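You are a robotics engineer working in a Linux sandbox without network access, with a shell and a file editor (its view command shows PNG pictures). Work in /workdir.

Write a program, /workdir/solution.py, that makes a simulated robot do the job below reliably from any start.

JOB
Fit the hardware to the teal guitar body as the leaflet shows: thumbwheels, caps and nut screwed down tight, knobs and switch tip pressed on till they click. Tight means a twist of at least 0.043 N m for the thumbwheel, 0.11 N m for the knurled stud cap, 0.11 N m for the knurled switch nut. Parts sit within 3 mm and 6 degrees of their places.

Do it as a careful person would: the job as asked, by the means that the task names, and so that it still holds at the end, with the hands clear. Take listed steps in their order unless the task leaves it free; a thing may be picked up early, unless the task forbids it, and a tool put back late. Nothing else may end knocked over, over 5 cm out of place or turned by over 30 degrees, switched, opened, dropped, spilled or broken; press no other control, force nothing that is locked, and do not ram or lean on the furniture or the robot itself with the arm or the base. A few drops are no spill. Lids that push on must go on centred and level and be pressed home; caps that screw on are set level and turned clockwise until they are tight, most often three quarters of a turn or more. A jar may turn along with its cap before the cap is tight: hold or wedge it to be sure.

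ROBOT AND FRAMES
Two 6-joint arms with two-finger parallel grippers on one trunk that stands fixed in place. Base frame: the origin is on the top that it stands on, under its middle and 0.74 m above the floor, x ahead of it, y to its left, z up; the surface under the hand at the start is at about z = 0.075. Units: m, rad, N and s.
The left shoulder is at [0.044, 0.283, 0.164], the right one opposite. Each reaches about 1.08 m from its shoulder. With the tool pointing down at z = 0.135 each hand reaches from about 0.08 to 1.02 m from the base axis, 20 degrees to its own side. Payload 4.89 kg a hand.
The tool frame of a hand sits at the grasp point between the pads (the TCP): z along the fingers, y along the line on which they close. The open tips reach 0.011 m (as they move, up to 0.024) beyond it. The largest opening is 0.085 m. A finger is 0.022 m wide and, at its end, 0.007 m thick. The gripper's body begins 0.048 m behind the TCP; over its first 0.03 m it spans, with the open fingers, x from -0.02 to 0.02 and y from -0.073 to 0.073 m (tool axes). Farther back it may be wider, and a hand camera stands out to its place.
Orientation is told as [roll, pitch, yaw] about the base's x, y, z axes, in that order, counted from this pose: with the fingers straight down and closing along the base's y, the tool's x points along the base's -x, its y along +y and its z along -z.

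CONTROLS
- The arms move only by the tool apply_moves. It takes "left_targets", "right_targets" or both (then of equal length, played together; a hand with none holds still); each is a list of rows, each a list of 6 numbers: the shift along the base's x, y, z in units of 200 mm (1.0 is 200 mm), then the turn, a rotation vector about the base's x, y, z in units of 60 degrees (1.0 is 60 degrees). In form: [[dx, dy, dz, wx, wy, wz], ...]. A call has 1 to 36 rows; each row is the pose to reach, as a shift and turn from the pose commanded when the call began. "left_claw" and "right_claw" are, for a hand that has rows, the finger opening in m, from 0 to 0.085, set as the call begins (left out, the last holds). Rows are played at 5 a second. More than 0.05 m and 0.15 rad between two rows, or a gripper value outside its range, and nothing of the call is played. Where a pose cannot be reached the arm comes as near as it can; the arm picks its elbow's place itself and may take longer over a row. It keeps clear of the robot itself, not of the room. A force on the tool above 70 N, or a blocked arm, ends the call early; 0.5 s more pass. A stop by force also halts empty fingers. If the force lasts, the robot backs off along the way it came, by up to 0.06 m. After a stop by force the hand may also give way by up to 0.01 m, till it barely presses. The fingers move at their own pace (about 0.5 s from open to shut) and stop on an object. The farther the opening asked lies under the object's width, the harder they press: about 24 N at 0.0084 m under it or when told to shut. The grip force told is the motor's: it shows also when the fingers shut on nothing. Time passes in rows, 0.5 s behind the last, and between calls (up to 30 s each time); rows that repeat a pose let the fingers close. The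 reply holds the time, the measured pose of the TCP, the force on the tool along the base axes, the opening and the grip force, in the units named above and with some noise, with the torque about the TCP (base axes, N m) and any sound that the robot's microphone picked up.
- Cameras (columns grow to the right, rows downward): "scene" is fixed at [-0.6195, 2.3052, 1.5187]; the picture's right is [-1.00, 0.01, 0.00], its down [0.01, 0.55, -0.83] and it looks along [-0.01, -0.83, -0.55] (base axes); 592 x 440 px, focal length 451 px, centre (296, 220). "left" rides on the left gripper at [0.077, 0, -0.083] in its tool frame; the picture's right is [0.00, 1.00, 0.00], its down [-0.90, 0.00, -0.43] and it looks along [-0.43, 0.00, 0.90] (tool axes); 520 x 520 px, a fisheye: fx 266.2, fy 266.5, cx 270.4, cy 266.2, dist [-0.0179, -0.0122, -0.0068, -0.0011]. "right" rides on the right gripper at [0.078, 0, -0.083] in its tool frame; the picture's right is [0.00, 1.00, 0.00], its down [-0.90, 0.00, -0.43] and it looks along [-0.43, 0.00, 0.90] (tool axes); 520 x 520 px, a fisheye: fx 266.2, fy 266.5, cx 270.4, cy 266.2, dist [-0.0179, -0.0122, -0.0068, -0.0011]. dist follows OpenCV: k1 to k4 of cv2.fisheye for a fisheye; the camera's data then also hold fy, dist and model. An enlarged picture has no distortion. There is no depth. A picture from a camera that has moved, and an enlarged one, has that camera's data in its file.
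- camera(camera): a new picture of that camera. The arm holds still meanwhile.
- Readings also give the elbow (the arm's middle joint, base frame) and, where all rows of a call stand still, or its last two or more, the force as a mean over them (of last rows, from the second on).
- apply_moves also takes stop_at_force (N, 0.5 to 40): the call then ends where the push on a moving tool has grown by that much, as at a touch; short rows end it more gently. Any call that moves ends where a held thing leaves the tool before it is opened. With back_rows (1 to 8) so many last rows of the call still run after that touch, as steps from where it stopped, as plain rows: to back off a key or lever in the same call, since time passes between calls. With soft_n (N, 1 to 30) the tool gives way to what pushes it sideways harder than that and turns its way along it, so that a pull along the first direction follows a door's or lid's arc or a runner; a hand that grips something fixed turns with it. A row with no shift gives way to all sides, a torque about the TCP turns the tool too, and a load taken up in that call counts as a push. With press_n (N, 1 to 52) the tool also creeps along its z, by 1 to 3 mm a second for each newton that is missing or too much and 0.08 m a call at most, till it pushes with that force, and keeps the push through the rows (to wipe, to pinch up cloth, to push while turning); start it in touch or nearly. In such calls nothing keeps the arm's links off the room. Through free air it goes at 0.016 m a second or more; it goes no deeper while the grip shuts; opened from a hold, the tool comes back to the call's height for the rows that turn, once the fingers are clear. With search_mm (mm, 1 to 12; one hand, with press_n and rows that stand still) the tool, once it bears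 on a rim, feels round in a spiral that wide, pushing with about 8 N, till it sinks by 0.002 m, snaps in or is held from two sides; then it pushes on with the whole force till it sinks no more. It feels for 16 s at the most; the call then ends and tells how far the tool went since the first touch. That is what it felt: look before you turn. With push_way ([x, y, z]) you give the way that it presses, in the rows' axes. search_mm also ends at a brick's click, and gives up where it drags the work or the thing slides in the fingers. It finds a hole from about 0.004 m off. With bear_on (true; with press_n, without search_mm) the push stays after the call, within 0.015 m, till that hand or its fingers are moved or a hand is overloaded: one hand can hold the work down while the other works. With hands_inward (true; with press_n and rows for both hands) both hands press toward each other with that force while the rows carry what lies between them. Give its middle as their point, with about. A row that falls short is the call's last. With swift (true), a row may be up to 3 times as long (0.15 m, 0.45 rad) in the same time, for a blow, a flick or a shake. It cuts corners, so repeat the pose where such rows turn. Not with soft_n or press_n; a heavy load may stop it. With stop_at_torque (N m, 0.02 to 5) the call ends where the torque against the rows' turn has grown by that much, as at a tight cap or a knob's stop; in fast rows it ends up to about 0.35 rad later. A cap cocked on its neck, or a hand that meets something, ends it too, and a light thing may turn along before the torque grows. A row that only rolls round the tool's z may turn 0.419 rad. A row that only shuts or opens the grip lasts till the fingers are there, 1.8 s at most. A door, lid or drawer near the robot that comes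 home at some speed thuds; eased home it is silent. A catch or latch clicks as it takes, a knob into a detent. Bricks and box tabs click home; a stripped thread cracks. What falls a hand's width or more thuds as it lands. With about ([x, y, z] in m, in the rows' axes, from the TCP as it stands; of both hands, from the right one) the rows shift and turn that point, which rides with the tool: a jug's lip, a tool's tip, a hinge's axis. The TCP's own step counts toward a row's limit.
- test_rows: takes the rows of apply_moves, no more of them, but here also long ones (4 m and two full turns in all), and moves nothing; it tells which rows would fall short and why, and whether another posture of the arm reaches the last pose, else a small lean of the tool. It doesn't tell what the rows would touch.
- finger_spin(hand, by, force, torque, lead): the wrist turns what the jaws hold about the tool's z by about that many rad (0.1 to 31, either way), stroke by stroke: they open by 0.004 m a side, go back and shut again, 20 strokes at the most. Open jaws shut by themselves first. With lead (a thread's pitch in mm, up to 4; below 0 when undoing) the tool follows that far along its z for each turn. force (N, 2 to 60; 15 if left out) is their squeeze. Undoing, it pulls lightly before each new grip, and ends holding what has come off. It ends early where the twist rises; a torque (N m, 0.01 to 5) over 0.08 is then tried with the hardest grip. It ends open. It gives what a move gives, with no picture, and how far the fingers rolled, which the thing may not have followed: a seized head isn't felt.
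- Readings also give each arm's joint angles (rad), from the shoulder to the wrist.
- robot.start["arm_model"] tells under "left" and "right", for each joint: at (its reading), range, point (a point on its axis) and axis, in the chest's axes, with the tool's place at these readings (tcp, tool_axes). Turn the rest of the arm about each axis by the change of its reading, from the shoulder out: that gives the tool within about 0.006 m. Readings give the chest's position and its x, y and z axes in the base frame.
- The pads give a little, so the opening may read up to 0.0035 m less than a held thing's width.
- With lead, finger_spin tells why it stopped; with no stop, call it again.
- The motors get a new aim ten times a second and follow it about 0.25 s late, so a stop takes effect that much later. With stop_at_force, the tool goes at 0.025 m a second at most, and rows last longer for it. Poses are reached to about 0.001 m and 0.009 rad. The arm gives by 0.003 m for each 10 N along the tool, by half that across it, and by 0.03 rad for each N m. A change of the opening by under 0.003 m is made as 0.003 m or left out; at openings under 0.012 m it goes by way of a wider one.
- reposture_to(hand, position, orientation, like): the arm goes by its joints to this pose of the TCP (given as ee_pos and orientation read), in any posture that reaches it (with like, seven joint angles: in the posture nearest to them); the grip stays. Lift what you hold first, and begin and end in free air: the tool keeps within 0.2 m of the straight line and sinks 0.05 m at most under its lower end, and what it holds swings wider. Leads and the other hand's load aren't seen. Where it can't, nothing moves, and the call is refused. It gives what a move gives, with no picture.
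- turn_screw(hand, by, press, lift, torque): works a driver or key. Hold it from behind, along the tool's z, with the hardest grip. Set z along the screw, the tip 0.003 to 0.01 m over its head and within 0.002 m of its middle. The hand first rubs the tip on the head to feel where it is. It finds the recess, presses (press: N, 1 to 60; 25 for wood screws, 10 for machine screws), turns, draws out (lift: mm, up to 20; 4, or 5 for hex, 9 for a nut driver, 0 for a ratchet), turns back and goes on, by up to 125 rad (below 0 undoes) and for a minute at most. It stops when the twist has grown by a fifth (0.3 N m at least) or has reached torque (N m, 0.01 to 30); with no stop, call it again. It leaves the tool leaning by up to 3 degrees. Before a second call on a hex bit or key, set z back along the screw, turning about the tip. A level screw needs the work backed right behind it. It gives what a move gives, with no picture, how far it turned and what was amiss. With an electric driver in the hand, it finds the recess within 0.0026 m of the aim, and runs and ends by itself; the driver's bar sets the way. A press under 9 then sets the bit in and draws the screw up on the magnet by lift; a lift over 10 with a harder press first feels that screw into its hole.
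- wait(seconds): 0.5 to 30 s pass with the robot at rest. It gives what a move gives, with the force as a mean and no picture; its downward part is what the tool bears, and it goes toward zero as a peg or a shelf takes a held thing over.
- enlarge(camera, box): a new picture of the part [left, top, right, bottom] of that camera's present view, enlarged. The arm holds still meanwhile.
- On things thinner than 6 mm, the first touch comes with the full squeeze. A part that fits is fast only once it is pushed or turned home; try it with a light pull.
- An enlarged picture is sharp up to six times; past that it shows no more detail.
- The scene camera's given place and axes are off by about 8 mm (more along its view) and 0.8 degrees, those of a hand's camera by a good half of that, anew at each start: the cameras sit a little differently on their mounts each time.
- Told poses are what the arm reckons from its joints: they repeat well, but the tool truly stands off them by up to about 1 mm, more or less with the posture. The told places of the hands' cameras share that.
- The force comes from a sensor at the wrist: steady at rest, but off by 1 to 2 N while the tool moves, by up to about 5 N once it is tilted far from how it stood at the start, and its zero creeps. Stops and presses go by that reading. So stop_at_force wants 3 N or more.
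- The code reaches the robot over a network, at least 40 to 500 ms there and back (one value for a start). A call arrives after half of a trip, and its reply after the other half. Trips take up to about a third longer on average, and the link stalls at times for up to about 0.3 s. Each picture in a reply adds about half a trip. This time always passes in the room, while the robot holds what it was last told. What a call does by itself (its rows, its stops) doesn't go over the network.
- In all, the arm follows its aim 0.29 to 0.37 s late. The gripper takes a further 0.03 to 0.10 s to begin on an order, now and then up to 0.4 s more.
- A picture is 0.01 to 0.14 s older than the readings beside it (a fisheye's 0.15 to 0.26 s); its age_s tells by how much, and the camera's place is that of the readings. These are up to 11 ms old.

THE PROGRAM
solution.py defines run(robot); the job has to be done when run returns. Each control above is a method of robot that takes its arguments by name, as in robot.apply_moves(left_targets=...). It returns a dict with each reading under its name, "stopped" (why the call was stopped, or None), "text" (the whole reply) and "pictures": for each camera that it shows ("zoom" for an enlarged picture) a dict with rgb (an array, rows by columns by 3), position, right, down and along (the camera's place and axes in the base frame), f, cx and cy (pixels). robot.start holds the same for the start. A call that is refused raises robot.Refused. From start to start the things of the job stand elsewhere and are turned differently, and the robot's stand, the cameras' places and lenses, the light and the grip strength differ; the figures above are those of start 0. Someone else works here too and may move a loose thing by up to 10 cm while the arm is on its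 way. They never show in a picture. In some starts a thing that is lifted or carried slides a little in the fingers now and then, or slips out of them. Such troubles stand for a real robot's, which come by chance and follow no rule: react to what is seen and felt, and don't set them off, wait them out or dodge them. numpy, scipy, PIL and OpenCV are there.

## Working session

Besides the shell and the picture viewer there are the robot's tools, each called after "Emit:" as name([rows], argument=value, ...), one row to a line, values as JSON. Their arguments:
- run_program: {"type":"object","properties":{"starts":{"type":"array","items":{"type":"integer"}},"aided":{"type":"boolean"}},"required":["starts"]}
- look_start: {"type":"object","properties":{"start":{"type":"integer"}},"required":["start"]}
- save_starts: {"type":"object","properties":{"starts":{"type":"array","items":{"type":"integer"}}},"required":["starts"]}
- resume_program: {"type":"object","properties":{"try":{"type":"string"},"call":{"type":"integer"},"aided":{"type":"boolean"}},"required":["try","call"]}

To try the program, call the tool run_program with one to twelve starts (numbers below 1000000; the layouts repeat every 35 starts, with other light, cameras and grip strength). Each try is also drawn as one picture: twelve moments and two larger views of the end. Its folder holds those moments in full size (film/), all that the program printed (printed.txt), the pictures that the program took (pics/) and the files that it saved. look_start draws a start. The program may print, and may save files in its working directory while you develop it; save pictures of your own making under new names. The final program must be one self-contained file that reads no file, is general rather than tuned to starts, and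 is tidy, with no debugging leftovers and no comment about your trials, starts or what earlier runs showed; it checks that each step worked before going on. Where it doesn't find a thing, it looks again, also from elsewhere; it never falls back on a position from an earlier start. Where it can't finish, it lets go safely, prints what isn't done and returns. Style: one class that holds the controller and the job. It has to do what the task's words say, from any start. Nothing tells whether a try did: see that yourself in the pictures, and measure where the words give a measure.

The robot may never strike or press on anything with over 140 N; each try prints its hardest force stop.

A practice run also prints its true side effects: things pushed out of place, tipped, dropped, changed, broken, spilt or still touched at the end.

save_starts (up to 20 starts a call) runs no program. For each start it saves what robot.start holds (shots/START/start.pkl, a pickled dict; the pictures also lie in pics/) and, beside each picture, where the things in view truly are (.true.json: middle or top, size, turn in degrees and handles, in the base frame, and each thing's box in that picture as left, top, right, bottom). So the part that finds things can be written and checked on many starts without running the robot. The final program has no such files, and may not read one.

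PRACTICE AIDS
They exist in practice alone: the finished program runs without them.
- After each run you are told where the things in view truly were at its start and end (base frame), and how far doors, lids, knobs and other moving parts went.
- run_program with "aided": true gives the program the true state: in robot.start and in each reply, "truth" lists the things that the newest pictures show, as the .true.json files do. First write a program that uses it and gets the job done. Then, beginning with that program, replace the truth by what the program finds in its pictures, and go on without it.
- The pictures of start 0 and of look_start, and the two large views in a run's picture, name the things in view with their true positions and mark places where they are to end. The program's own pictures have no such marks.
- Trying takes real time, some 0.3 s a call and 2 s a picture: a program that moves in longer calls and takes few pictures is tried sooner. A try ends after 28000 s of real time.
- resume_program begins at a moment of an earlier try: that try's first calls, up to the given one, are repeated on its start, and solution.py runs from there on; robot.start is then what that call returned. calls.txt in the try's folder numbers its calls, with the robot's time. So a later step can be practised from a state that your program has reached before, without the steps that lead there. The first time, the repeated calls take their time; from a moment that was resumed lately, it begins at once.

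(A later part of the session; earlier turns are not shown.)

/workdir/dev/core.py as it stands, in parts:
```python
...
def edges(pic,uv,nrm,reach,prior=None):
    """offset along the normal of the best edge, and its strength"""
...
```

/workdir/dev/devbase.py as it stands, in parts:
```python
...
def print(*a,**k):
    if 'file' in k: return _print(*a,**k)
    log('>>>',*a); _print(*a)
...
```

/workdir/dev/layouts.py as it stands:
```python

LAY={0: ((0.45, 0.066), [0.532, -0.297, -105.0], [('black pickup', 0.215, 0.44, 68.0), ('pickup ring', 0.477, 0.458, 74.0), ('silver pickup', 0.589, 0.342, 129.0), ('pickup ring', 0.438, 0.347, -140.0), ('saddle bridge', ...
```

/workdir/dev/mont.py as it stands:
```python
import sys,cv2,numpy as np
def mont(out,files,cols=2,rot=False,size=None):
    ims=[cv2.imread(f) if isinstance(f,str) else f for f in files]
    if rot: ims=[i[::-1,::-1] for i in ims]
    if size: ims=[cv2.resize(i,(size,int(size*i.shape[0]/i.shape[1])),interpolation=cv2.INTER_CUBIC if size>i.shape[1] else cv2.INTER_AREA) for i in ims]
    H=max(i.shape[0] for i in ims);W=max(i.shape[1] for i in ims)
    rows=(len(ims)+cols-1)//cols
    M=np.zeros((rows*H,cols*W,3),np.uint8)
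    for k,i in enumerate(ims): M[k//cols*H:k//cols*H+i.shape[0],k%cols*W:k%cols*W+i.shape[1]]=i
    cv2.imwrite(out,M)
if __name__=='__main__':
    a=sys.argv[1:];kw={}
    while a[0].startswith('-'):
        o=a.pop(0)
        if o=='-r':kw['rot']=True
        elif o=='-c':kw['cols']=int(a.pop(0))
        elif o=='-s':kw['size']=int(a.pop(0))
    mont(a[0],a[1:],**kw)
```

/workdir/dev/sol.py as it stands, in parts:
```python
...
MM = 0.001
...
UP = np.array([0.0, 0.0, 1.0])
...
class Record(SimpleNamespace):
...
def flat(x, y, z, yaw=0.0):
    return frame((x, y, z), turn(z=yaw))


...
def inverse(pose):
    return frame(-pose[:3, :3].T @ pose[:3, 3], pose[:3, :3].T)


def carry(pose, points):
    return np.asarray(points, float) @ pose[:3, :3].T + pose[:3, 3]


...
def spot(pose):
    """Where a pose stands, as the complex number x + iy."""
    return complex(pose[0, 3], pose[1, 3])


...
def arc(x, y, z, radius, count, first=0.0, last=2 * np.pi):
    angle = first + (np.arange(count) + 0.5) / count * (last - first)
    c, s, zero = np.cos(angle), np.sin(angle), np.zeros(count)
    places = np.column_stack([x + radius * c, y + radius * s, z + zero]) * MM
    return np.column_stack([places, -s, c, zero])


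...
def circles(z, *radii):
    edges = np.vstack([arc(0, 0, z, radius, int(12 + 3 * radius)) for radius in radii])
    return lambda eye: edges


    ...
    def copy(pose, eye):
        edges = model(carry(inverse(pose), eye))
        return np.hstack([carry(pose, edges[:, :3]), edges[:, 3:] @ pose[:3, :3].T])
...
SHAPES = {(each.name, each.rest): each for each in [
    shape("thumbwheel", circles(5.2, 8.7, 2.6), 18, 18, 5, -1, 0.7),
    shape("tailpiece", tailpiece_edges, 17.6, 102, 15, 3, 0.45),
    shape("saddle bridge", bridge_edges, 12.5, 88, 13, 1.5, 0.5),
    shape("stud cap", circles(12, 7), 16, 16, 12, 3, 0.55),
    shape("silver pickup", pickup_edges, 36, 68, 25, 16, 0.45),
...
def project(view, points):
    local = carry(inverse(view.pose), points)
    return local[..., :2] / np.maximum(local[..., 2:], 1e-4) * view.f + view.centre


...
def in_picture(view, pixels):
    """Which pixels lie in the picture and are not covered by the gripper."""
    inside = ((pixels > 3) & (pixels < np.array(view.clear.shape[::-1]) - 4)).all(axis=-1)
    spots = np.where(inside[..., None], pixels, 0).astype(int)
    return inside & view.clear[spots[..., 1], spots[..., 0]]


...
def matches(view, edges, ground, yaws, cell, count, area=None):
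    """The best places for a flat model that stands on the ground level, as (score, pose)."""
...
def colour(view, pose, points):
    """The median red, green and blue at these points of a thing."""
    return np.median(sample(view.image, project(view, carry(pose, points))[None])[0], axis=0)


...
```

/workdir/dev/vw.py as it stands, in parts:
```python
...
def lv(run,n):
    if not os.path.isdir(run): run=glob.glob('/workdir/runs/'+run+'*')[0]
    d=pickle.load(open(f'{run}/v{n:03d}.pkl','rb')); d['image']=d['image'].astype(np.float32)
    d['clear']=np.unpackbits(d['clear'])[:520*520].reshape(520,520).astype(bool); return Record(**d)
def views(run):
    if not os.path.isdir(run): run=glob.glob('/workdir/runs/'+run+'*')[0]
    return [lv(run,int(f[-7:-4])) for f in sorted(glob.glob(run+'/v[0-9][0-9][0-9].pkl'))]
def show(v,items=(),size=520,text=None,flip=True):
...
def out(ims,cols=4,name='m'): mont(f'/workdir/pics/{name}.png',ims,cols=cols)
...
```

```bash
cd /workdir && for r in 0 2 3 16; do echo "-- $r"; grep -E "sight v.*tip|held v" runs/017_start$r/log.txt | awk '/tip/{f=1} f' | cut -c1-170 | head -24; done; cat > /tmp/a.py <<'E'
import sys; sys.path.insert(0,'/workdir/dev')
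from vw import *
ims=[]
for r in ('017_start0','017_start2','017_start16','017_start3'):
    for v in views(r):
        if v.tag=='sight switch tip' and v.f>900:
            ims.append(show(v,size=260,text='%s %d'%(r[9:],v.n)))
print(len(ims)); out(ims,cols=6)
E
python3 /tmp/a.py
```

```text
-- 0
  sight v99 switch tip lying True [ 157.2 -152.     0. ] r[ 0.   0.  39.8] d [-1.2  0.5] q ['0.97', '0.73']
  held v100 [-0.4  0.4 25.3] d [-0.6  0.1  0. ] r[-0.  -0.   0.6] q0.87
  sight v101 switch tip lying False [ 200.  -174.3    0. ] r[  0.    0.  -86.8] d [0. 0.] q ['0.45']
  sight v104 switch tip flipped False [ 495.4 -318.2    5. ] r[0. 0. 0.] d [0. 0.] q ['0.48']
  sight v107 switch tip lying True [ 200.1 -177.9    0. ] r[  0.   0. -88.] d [ 3.4 -0. ] q ['0.99']
  sight v108 switch tip lying False [ 200.1 -177.9    0. ] r[  0.   0. -88.] d [0. 0.] q ['0.45']
  sight v111 switch tip flipped True [ 495.1 -318.8    5. ] r[ 0.  0. -0.] d [ 0.1 -0.4] q ['0.62']
  held v115 [ 0.   0.  27.7] d [-0.9  0.1  0. ] r[ 0. -0. -0.] q0.96
  held v116 [ 0.1 -0.  27.7] d [ 0. -0. -0.] r[-0. -0.  0.] q0.97
  held v118 [ 0.1 -0.  27.7] d [ 0. -0. -0.] r[ 0. -0. -0.] q0.96
  held v122 [ 0.8  0.1 27.7] d [-0.4  0.1 -0. ] r[-0. -0.  0.] q0.97
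  held v123 [ 0.8  0.1 27.7] d [ 0.  0. -0.] r[-0. -0.  0.] q0.99
  held v125 [ 0.8  0.1 27.7] d [ 0.  0. -0.] r[-0. -0.  0.] q0.97
  held v129 [ 0.9  0.1 28.1] d [0.3 0.4 0. ] r[0. 0. 0.] q0.90
  held v130 [ 1.   0.  28.1] d [ 0. -0.  0.] r[0. 0. 0.] q0.93
  held v132 [ 1.   0.  28.1] d [ 0. -0.  0.] r[ 0. -0. -0.] q0.93
  held v139 [ 0.5  0.1 27.4] d [-0.8  0.3  0. ] r[-0. -0.  0.] q0.93
  held v140 [ 0.5  0.1 27.4] d [ 0. -0. -0.] r[-0. -0.  0.] q0.90
  held v142 [ 0.5  0.  27.4] d [ 0.1 -0.  -0. ] r[-0. -0.  0.] q0.91
-- 2
  sight v91 switch tip lying True [ 171.6 -115.2    0. ] r[   0.     0.  -141.8] d [ 1.9 -0.3] q ['1.00', '0.75']
  held v92 [-10.    0.3  26.8] d [0.1 0.3 0. ] r[-0.   0.  -1.6] q0.95
  sight v93 switch tip lying True [ 320.2 -204.8    0. ] r[  0.    0.  -66.2] d [ 0.2 -0.1] q ['0.55']
  sight v94 switch tip lying True [ 320.2 -204.9    0. ] r[  0.    0.  -67.4] d [-0.  -0.1] q ['0.59']
  held v95 [-2.   0.5 25. ] d [-0.4  1.6  0. ] r[-0.  -0.  -0.9] q0.67
  sight v96 switch tip flipped True [ 319.  -204.6    0. ] r[0. 0. 0.] d [-1.   0.1] q ['0.98']
  sight v97 switch tip flipped True [ 319.1 -204.7    0. ] r[0. 0. 0.] d [ 0.1 -0.1] q ['0.98']
  held v98 [-8.4  1.6 29.4] d [-1.2 -0.4  0. ] r[ 0. -0. -0.] q0.64
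  sight v101 switch tip lying True [ 297.5 -224.8    0. ] r[  0.   0. -73.] d [0.9 0.3] q ['0.99', '0.69']
  held v102 [-10.4  -0.4  27.3] d [-0.  -0.6  0. ] r[-0.  -0.   0.5] q0.77
  sight v103 switch tip flipped True [ 408.3 -235.2    0. ] r[ 0.  0. -0.] d [-1.7 -0.5] q ['0.58', '0.97']
  sight v104 switch tip upright True [ 408.8 -234.8    0. ] r[0. 0. 0.] d [0.5 0.4] q ['0.99', '0.56', '0.97']
  sight v105 switch tip lying True [ 409.5 -235.2    0. ] r[  0.    0.  -70.4] d [ 0.6 -0.3] q ['0.55']
  sight v106 switch tip lying True [ 409.7 -234.8    0. ] r[  0.    0.  -69.3] d [0.2 0.4] q ['0.55']
  held v107 [-1.9  0.5 24.9] d [-0.6  1.2 -0. ] r[-0.  -0.  -1.3] q0.63
  sight v108 switch tip flipped True [ 318.9 -205.2    0. ] r[0. 0. 0.] d [-1.1 -0.5] q ['0.97']
  sight v109 switch tip upright True [ 317.5 -204.7    0. ] r[0. 0. 0.] d [-1.4  0.5] q ['0.99', '0.97']
  sight v110 switch tip flipped True [ 316.8 -204.9    0. ] r[ 0.  0. -0.] d [-0.6 -0.2] q ['0.51', '0.97']
  sight v111 switch tip flipped True [ 319.  -205.1    0. ] r[0. 0. 0.] d [ 2.2 -0.2] q ['0.98']
  sight v114 switch tip lying True [ 309.2 -199.6    0. ] r[ 0.   0.  41.9] d [-0.1 -0.1] q ['0.99', '0.67']
  held v115 [-10.    0.2  27. ] d [-0.3  0.1  0. ] r[-0.   0.  -1.1] q0.98
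  sight v116 switch tip upright True [ 320.7 -205.     0. ] r[0. 0. 0.] d [ 0.7 -0.3] q ['0.97', '0.53', '0.97']
  held v117 [ 0.4  0.1 28.3] d [-0.3 -0.1  0. ] r[-0. -0.  0.] q0.98
  held v118 [ 0.5  0.  28.3] d [ 0.  -0.1  0. ] r[-0. -0.  0.] q0.96
-- 3
  sight v95 switch tip flipped True [ 466.3 -283.2    5. ] r[0. 0. 0.] d [-0.3 -0.1] q ['0.56']
  sight v98 switch tip flipped False [ 483.3 -340.8    5. ] r[0. 0. 0.] d [0. 0.] q ['0.48']
  sight v101 switch tip flipped False [ 483.3 -340.3    5. ] r[0. 0. 0.] d [0. 0.] q ['0.50']
  sight v104 switch tip flipped True [ 466.2 -283.     5. ] r[ 0.  0. -0.] d [-0.1 -0.4] q ['0.58']
  held v108 [-0.1  0.  27.5] d [ 0.  0. -0.] r[-0.  0. -0.] q0.86
  held v109 [-0.1  0.  27.5] d [-0.  0. -0.] r[-0.  0. -0.] q0.89
  held v111 [-0.1  0.  27.5] d [-0.  0. -0.] r[-0.  0. -0.] q0.89
  held v115 [-0.4  0.  27.5] d [-0.5  0.4 -0. ] r[-0. -0.  0.] q0.93
  held v116 [-0.3 -0.  27.5] d [ 0. -0. -0.] r[-0. -0.  0.] q0.90
  held v118 [-0.3 -0.  27.5] d [ 0. -0. -0.] r[-0. -0.  0.] q0.89
  held v122 [-0.3  0.1 27. ] d [-0.4  0.2 -0. ] r[-0. -0.  0.] q0.93
  held v123 [-0.3  0.1 27. ] d [ 0.  0. -0.] r[-0. -0.  0.] q0.90
  held v125 [-0.2  0.1 27. ] d [ 0. -0. -0.] r[-0. -0.  0.] q0.87
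  held v129 [-0.3 -0.  27.7] d [-0.2  0.2 -0. ] r[-0. -0.  0.] q0.92
  held v130 [-0.3 -0.  27.7] d [ 0. -0. -0.] r[-0. -0.  0.] q0.92
  held v132 [-0.3 -0.  27.7] d [ 0. -0. -0.] r[-0.  0. -0.] q0.89
-- 16
  sight v63 switch tip lying True [390.  -34.7   0. ] r[  0.    0.  164.5] d [0.8 0.8] q ['1.00', '0.42']
  held v64 [-0.5 -0.2 25.4] d [-0.4 -0.5  0. ] r[-0.  -0.  -0.7] q0.95
  sight v65 switch tip lying True [286.7 -35.5   0. ] r[ 0.  0. 42.] d [-3.3 -1.4] q ['0.99', '0.69']
  sight v66 switch tip lying True [286.8 -35.9   0. ] r[ 0.  0. 42.] d [ 0.1 -0.4] q ['0.99', '0.59']
  held v67 [-10.2  -0.   28.1] d [ 0.3 -0.6  0. ] r[-0.   0.  -2.1] q0.80
  sight v68 switch tip upright True [259.3  -3.3   0. ] r[0. 0. 0.] d [-0.7  0.8] q ['0.99', '0.54', '0.98']
  held v69 [-0.1 -0.  28.2] d [-0.2  0.1  0. ] r[-0.  0. -0.] q0.98
  held v70 [-0.1 -0.  28.2] d [ 0. -0.  0.] r[-0.  0. -0.] q0.95
  held v72 [-0.2  0.  28.2] d [-0.   0.1  0. ] r[-0.  0. -0.] q0.81
  sight v74 switch tip flipped True [288.3  23.6   0. ] r[ 0.  0. -0.] d [-1.7 -1.4] q ['0.59', '0.97']
  sight v75 switch tip upright True [289.1  23.7   0. ] r[0. 0. 0.] d [0.8 0.1] q ['1.00', '0.98']
  sight v76 switch tip upright True [289.   23.8   0. ] r[0. 0. 0.] d [-0.1  0.1] q ['0.99', '0.53', '0.98']
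  held v77 [-0.4 -0.1 28.3] d [0.2 0.3 0. ] r[-0.  0. -0.] q1.00
  held v78 [-0.4 -0.1 28.3] d [ 0. -0.  0.] r[-0.  0. -0.] q0.96
  held v80 [-0.9 -0.1 28.3] d [-0.   0.5 -0. ] r[-0.  0. -0.] q0.79
  held v83 [-0.4 -0.1 27.8] d [0.6 0.5 0. ] r[0. 0. 0.] q0.97
  held v84 [-0.4 -0.1 27.8] d [-0. -0. -0.] r[0. 0. 0.] q0.92
  held v86 [-0.4 -0.1 27.8] d [-0. -0. -0.] r[0. 0. 0.] q0.94
  held v90 [-13.8   0.   26.2] d [ 0.4 -0.2 -0. ] r[ 0. -0. -0.] q0.85
  held v92 [-1.1 -0.1 28.3] d [-0.5  0.4 -0. ] r[-0. -0.  0.] q0.92
  held v93 [-1.2 -0.1 28.3] d [-0.  0. -0.] r[-0. -0.  0.] q0.89
  held v95 [-1.2 -0.  28.3] d [-0.1  0.1 -0. ] r[-0. -0.  0.] q0.92
  held v99 [-0.1 -0.1 27.9] d [-0.3  0.2  0. ] r[-0. -0.  0.] q0.94
  held v100 [-0.1 -0.1 27.9] d [-0.  0.  0.] r[0. 0. 0.] q0.92
33
```

View /workdir/pics/m.png

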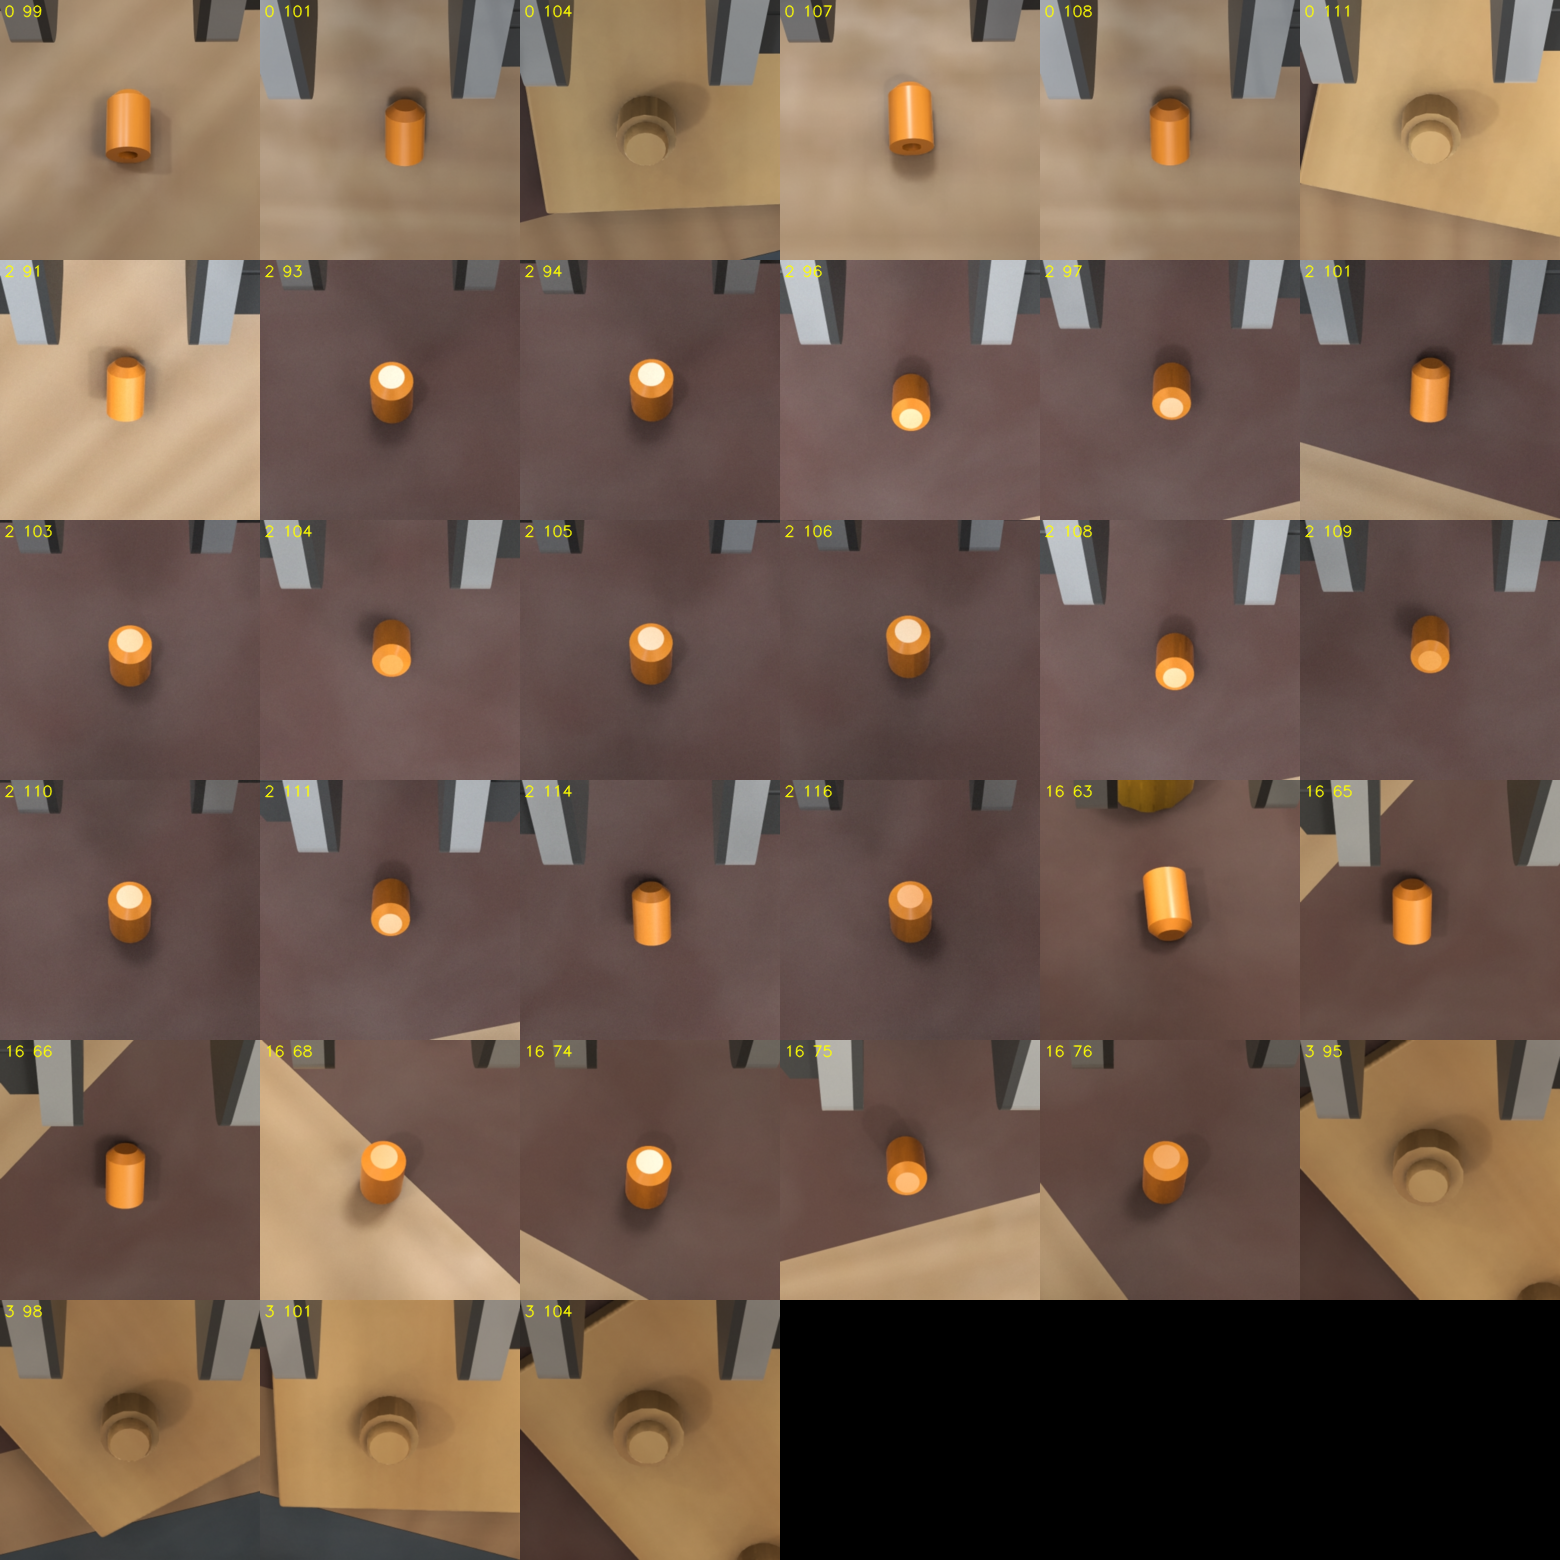

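```bash
cd /workdir && cat > dev/sv.py <<'E'
from vw import *
from t1 import mk
from layouts import LAY
def surveys():
    for r in sorted(glob.glob('/workdir/runs/012_*')+glob.glob('/workdir/runs/014_*')+glob.glob('/workdir/runs/017_*')+glob.glob('/workdir/runs/0[2-9]*')+glob.glob('/workdir/runs/01[89]*')):
        s=int(r.split('start')[1])
        if not os.path.exists(r+'/v001.pkl'): continue
        V=[]
        for n in range(1,40):
            if not os.path.exists(f'{r}/v{n:03d}.pkl'): break
            v=lv(r,n)
            if '012_' in r:
                if n>6: V.append(v)
            elif v.tag=='scan': V.append(v)
            elif V and v.tag!='cal': break
        if V: yield r.split('/')[-1],s%35,V
def truth(s):
    return [(n,complex(x,y),np.radians(w)) for n,x,y,w in LAY[s][2]] if s in LAY else []
def patch(v,w,z,half=.025,size=130,text=''):
    c=project(v,np.array([w.real,w.imag,z])); k=v.f/carry(inverse(v.pose),np.array([w.real,w.imag,z]))[2]*half
    M=np.array([[2*k/size,0,c[0]-k],[0,2*k/size,c[1]-k]])
    im=cv2.warpAffine(v.image[:,:,::-1].astype(np.uint8),M,(size,size),flags=cv2.WARP_INVERSE_MAP|cv2.INTER_CUBIC)[::-1,::-1].copy()
    cv2.putText(im,text,(2,12),0,.4,(0,255,255),1,cv2.LINE_AA); return im
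E
cat > /tmp/a.py <<'E'
import sys; sys.path.insert(0,'/workdir/dev')
from sv import *
ims={'stud cap':[],'black knob':[],'gold knob':[],'switch tip':[]}
for name,s,V in surveys():
    for n,w,a in truth(s):
        if n in ims:
            vs=[v for v in V if in_picture(v,project(v,np.array([w.real,w.imag,.01])))]
            if not vs: print(name,n,w,'unseen'); continue
            v=min(vs,key=lambda v:abs(spot(v.pose)-w))
            sc=[]
            for nm in ('stud cap','black knob'):
                sh=SHAPES[nm,'upright']; p=np.array([w.real,w.imag])
                sc.append(matches(v,sh.edges(UP),0,[0],.7*MM,1,(p-.022,p+.022))[0][0])
            ims[n].append(patch(v,w,.01,.022,110,'%d %.2f %.2f'%(s,*sc)))
print({k:len(v) for k,v in ims.items()})
out(ims['stud cap']+ims['black knob']+ims['gold knob'][:16]+ims['switch tip'],cols=13)
E
python3 /tmp/a.py
```

```text
{'stud cap': 40, 'black knob': 22, 'gold knob': 40, 'switch tip': 20}
```

View /workdir/pics/m.png

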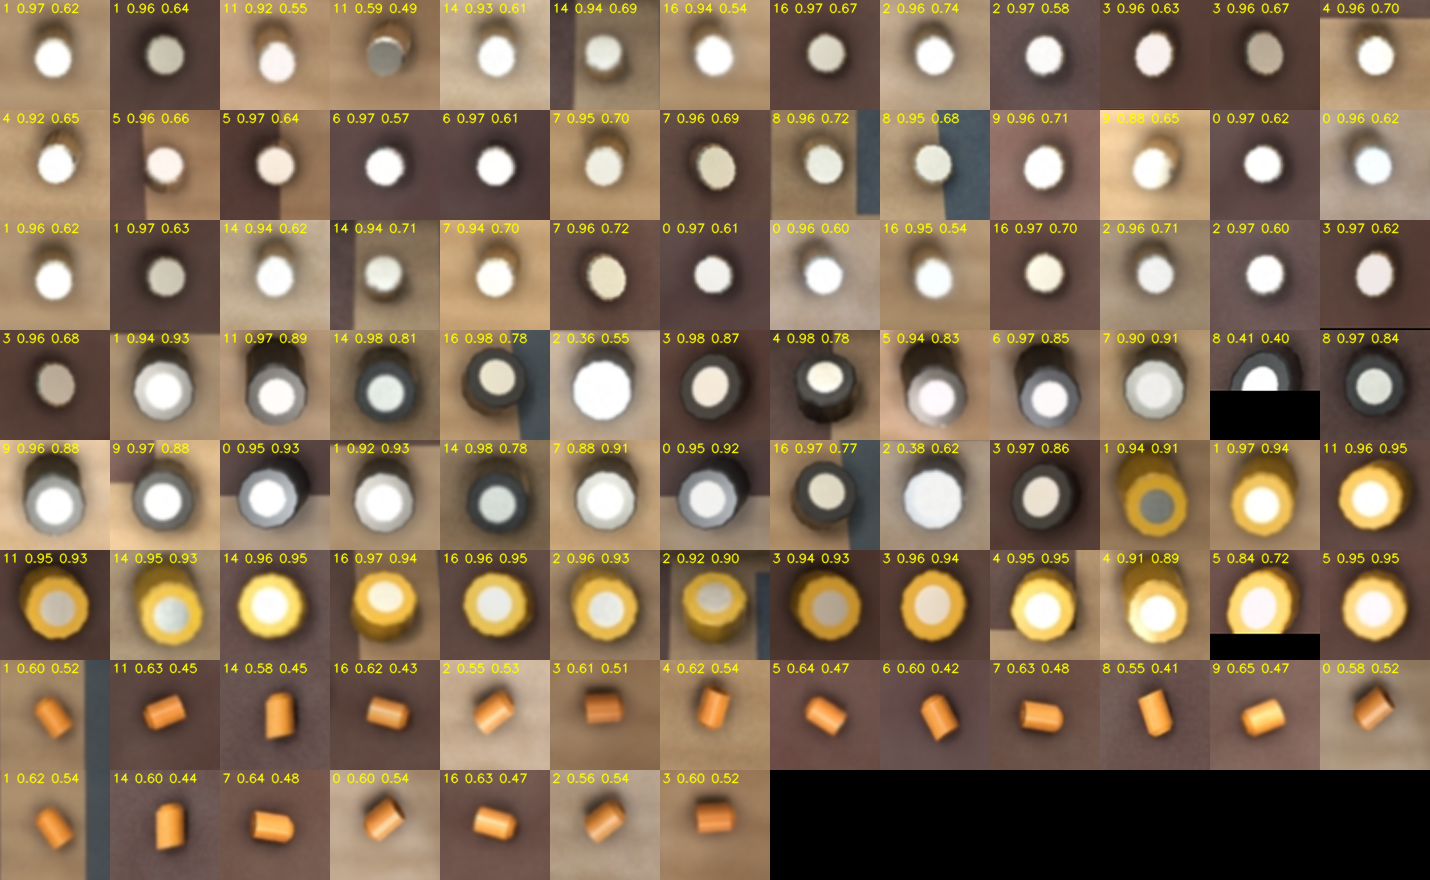

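```bash
cd /workdir && cat > /tmp/a.py <<'E'
import sys; sys.path.insert(0,'/workdir/dev')
from sv import *
import sol
ef=sol.edge_field
T={'outer11.5':circles(16.2,11.5)(UP),'outer11.8':circles(16.0,11.8)(UP),'o2+i':np.vstack([arc(0,0,16.2,11.6,60),arc(0,0,16.2,7,14)])}
S=list(surveys())
for soft in (5,8):
  sol.edge_field=lambda im,s:ef(im,soft)
  for k,e in T.items():
    R={}
    for name,s,V in S:
        for n,w,a in truth(s):
            if n in ('stud cap','black knob','gold knob','switch tip'):
                vs=[v for v in V if in_picture(v,project(v,np.array([w.real,w.imag,.01])))]
                p=np.array([w.real,w.imag])
                R.setdefault(n,[]).append(max(sol.matches(v,e,0,[0],.7*MM,1,(p-.025,p+.025))[0][0] for v in vs))
    print(soft,k,*['%s %s'%(n,np.sort(x)[:4] if 'knob' in n else np.sort(x)[-3:]) for n,x in R.items()])
E
python3 /tmp/a.py
```

```text
5 outer11.5 stud cap [0.75 0.77 0.79] switch tip [0.6  0.6  0.64] gold knob [0.87 0.87 0.88 0.89] black knob [0.66 0.66 0.66 0.67]
5 outer11.8 stud cap [0.73 0.75 0.76] switch tip [0.53 0.57 0.6 ] gold knob [0.91 0.91 0.92 0.92] black knob [0.65 0.67 0.67 0.68]
5 o2+i stud cap [0.68 0.69 0.71] switch tip [0.53 0.57 0.58] gold knob [0.9  0.9  0.91 0.91] black knob [0.72 0.72 0.72 0.73]
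8 outer11.5 stud cap [0.65 0.65 0.68] switch tip [0.45 0.45 0.49] gold knob [0.79 0.81 0.81 0.82] black knob [0.54 0.55 0.56 0.6 ]
8 outer11.8 stud cap [0.6  0.61 0.65] switch tip [0.4  0.4  0.44] gold knob [0.86 0.87 0.87 0.88] black knob [0.51 0.56 0.58 0.58]
8 o2+i stud cap [0.56 0.58 0.59] switch tip [0.4  0.42 0.45] gold knob [0.84 0.85 0.85 0.86] black knob [0.59 0.61 0.61 0.64]
```

```bash
cd /workdir && cat > /tmp/a.py <<'E'
import sys; sys.path.insert(0,'/workdir/dev')
from sv import *
S=list(surveys())
sh=SHAPES['black knob','upright']
R={}
for name,s,V in S:
    for n,w,a in truth(s):
        if n in ('stud cap','black knob'):
            for v in V:
                if not in_picture(v,project(v,carry(flat(w.real,w.imag,0),sh.hull))).all(): continue
                p=np.array([w.real,w.imag]); sc,pose=matches(v,sh.edges(UP),0,[0],.7*MM,1,(p-.025,p+.025))[0]
                ring=colour(v,pose,arc(0,0,16.2,9.4,24)[:,:3]); far=colour(v,pose,arc(0,0,16.2,20,24)[:,:3]); disc=colour(v,pose,arc(0,0,16.2,3,12)[:,:3])
                ch=lambda c:(c[0]-c[2])/(c[0]+c[2])
                R.setdefault(n,[]).append((s,sc,ch(ring),ch(far),ch(disc),ring.mean(),far.mean(),(ring[0]-ring[1])/(ring[0]+ring[1]),(far[0]-far[1])/(far[0]+far[1])))
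for n,x in R.items():
    x=np.array(x); print(n); x=x[np.argsort(x[:,2]-x[:,3])]; print(x[:12] if n=='stud cap' else x[-12:])
    print('rg',np.sort(x[:,7]).round(3)[[0,1,2,-3,-2,-1]].tolist(),'rb',np.sort(x[:,2]).round(3)[[0,1,2,-3,-2,-1]].tolist())
E
python3 /tmp/a.py
```

```text
stud cap
[[  0.     0.6    0.08   0.13  -0.   132.3  158.     0.05   0.06]
 [  0.     0.62   0.09   0.13  -0.01 127.54 152.84   0.05   0.06]
 [ 16.     0.54   0.19   0.22  -0.01 114.44 135.99   0.08   0.09]
 [  6.     0.57   0.12   0.15   0.    63.65  79.63   0.1    0.13]
 [  2.     0.6    0.1    0.13  -0.    75.57  93.76   0.08   0.11]
 [ 14.     0.61   0.12   0.14  -0.   145.33 172.95   0.05   0.06]
 [ 16.     0.53   0.2    0.22   0.   120.75 143.35   0.09   0.09]
 [  1.     0.62   0.2    0.21   0.   120.67 142.6    0.08   0.09]
 [  4.     0.56   0.19   0.21   0.   144.81 156.01   0.07   0.08]
 [  0.     0.61   0.14   0.16   0.01  52.8   73.32   0.12   0.13]
 [  1.     0.62   0.2    0.21   0.   123.33 145.45   0.08   0.09]
 [  9.     0.7    0.17   0.19  -0.    87.11 121.34   0.12   0.14]]
rg [0.047, 0.05, 0.051, 0.163, 0.169, 0.178] rb [0.082, 0.087, 0.102, 0.277, 0.283, 0.292]
black knob
[[  8.     0.9   -0.02   0.14  -0.    94.85  80.89  -0.02   0.11]
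 [  3.     0.66   0.09   0.25   0.11  43.02  56.55   0.04   0.18]
 [  0.     0.92  -0.02   0.13   0.   149.47  98.51  -0.01   0.08]
 [  0.     0.91  -0.02   0.13   0.   162.31 107.66  -0.01   0.08]
 [  3.     0.68   0.08   0.24   0.11  48.95  63.8    0.04   0.17]
 [  2.     0.62  -0.01   0.14   0.   237.55 142.39  -0.     0.07]
 [  3.     0.89   0.08   0.23   0.02  80.84  73.91   0.04   0.16]
 [  3.     0.87   0.09   0.23   0.06  69.02  64.97   0.04   0.17]
 [  2.     0.56  -0.     0.14   0.   253.88 162.64  -0.     0.07]
 [  3.     0.86   0.08   0.22   0.06  65.74  62.87   0.04   0.16]
 [  3.     0.9    0.08   0.22   0.    84.45  76.67   0.04   0.16]
 [  4.     0.79   0.05   0.17   0.05  75.65  72.28   0.01   0.11]]
rg [-0.019, -0.018, -0.018, 0.04, 0.041, 0.045] rb [-0.024, -0.024, -0.023, 0.084, 0.087, 0.092]
```

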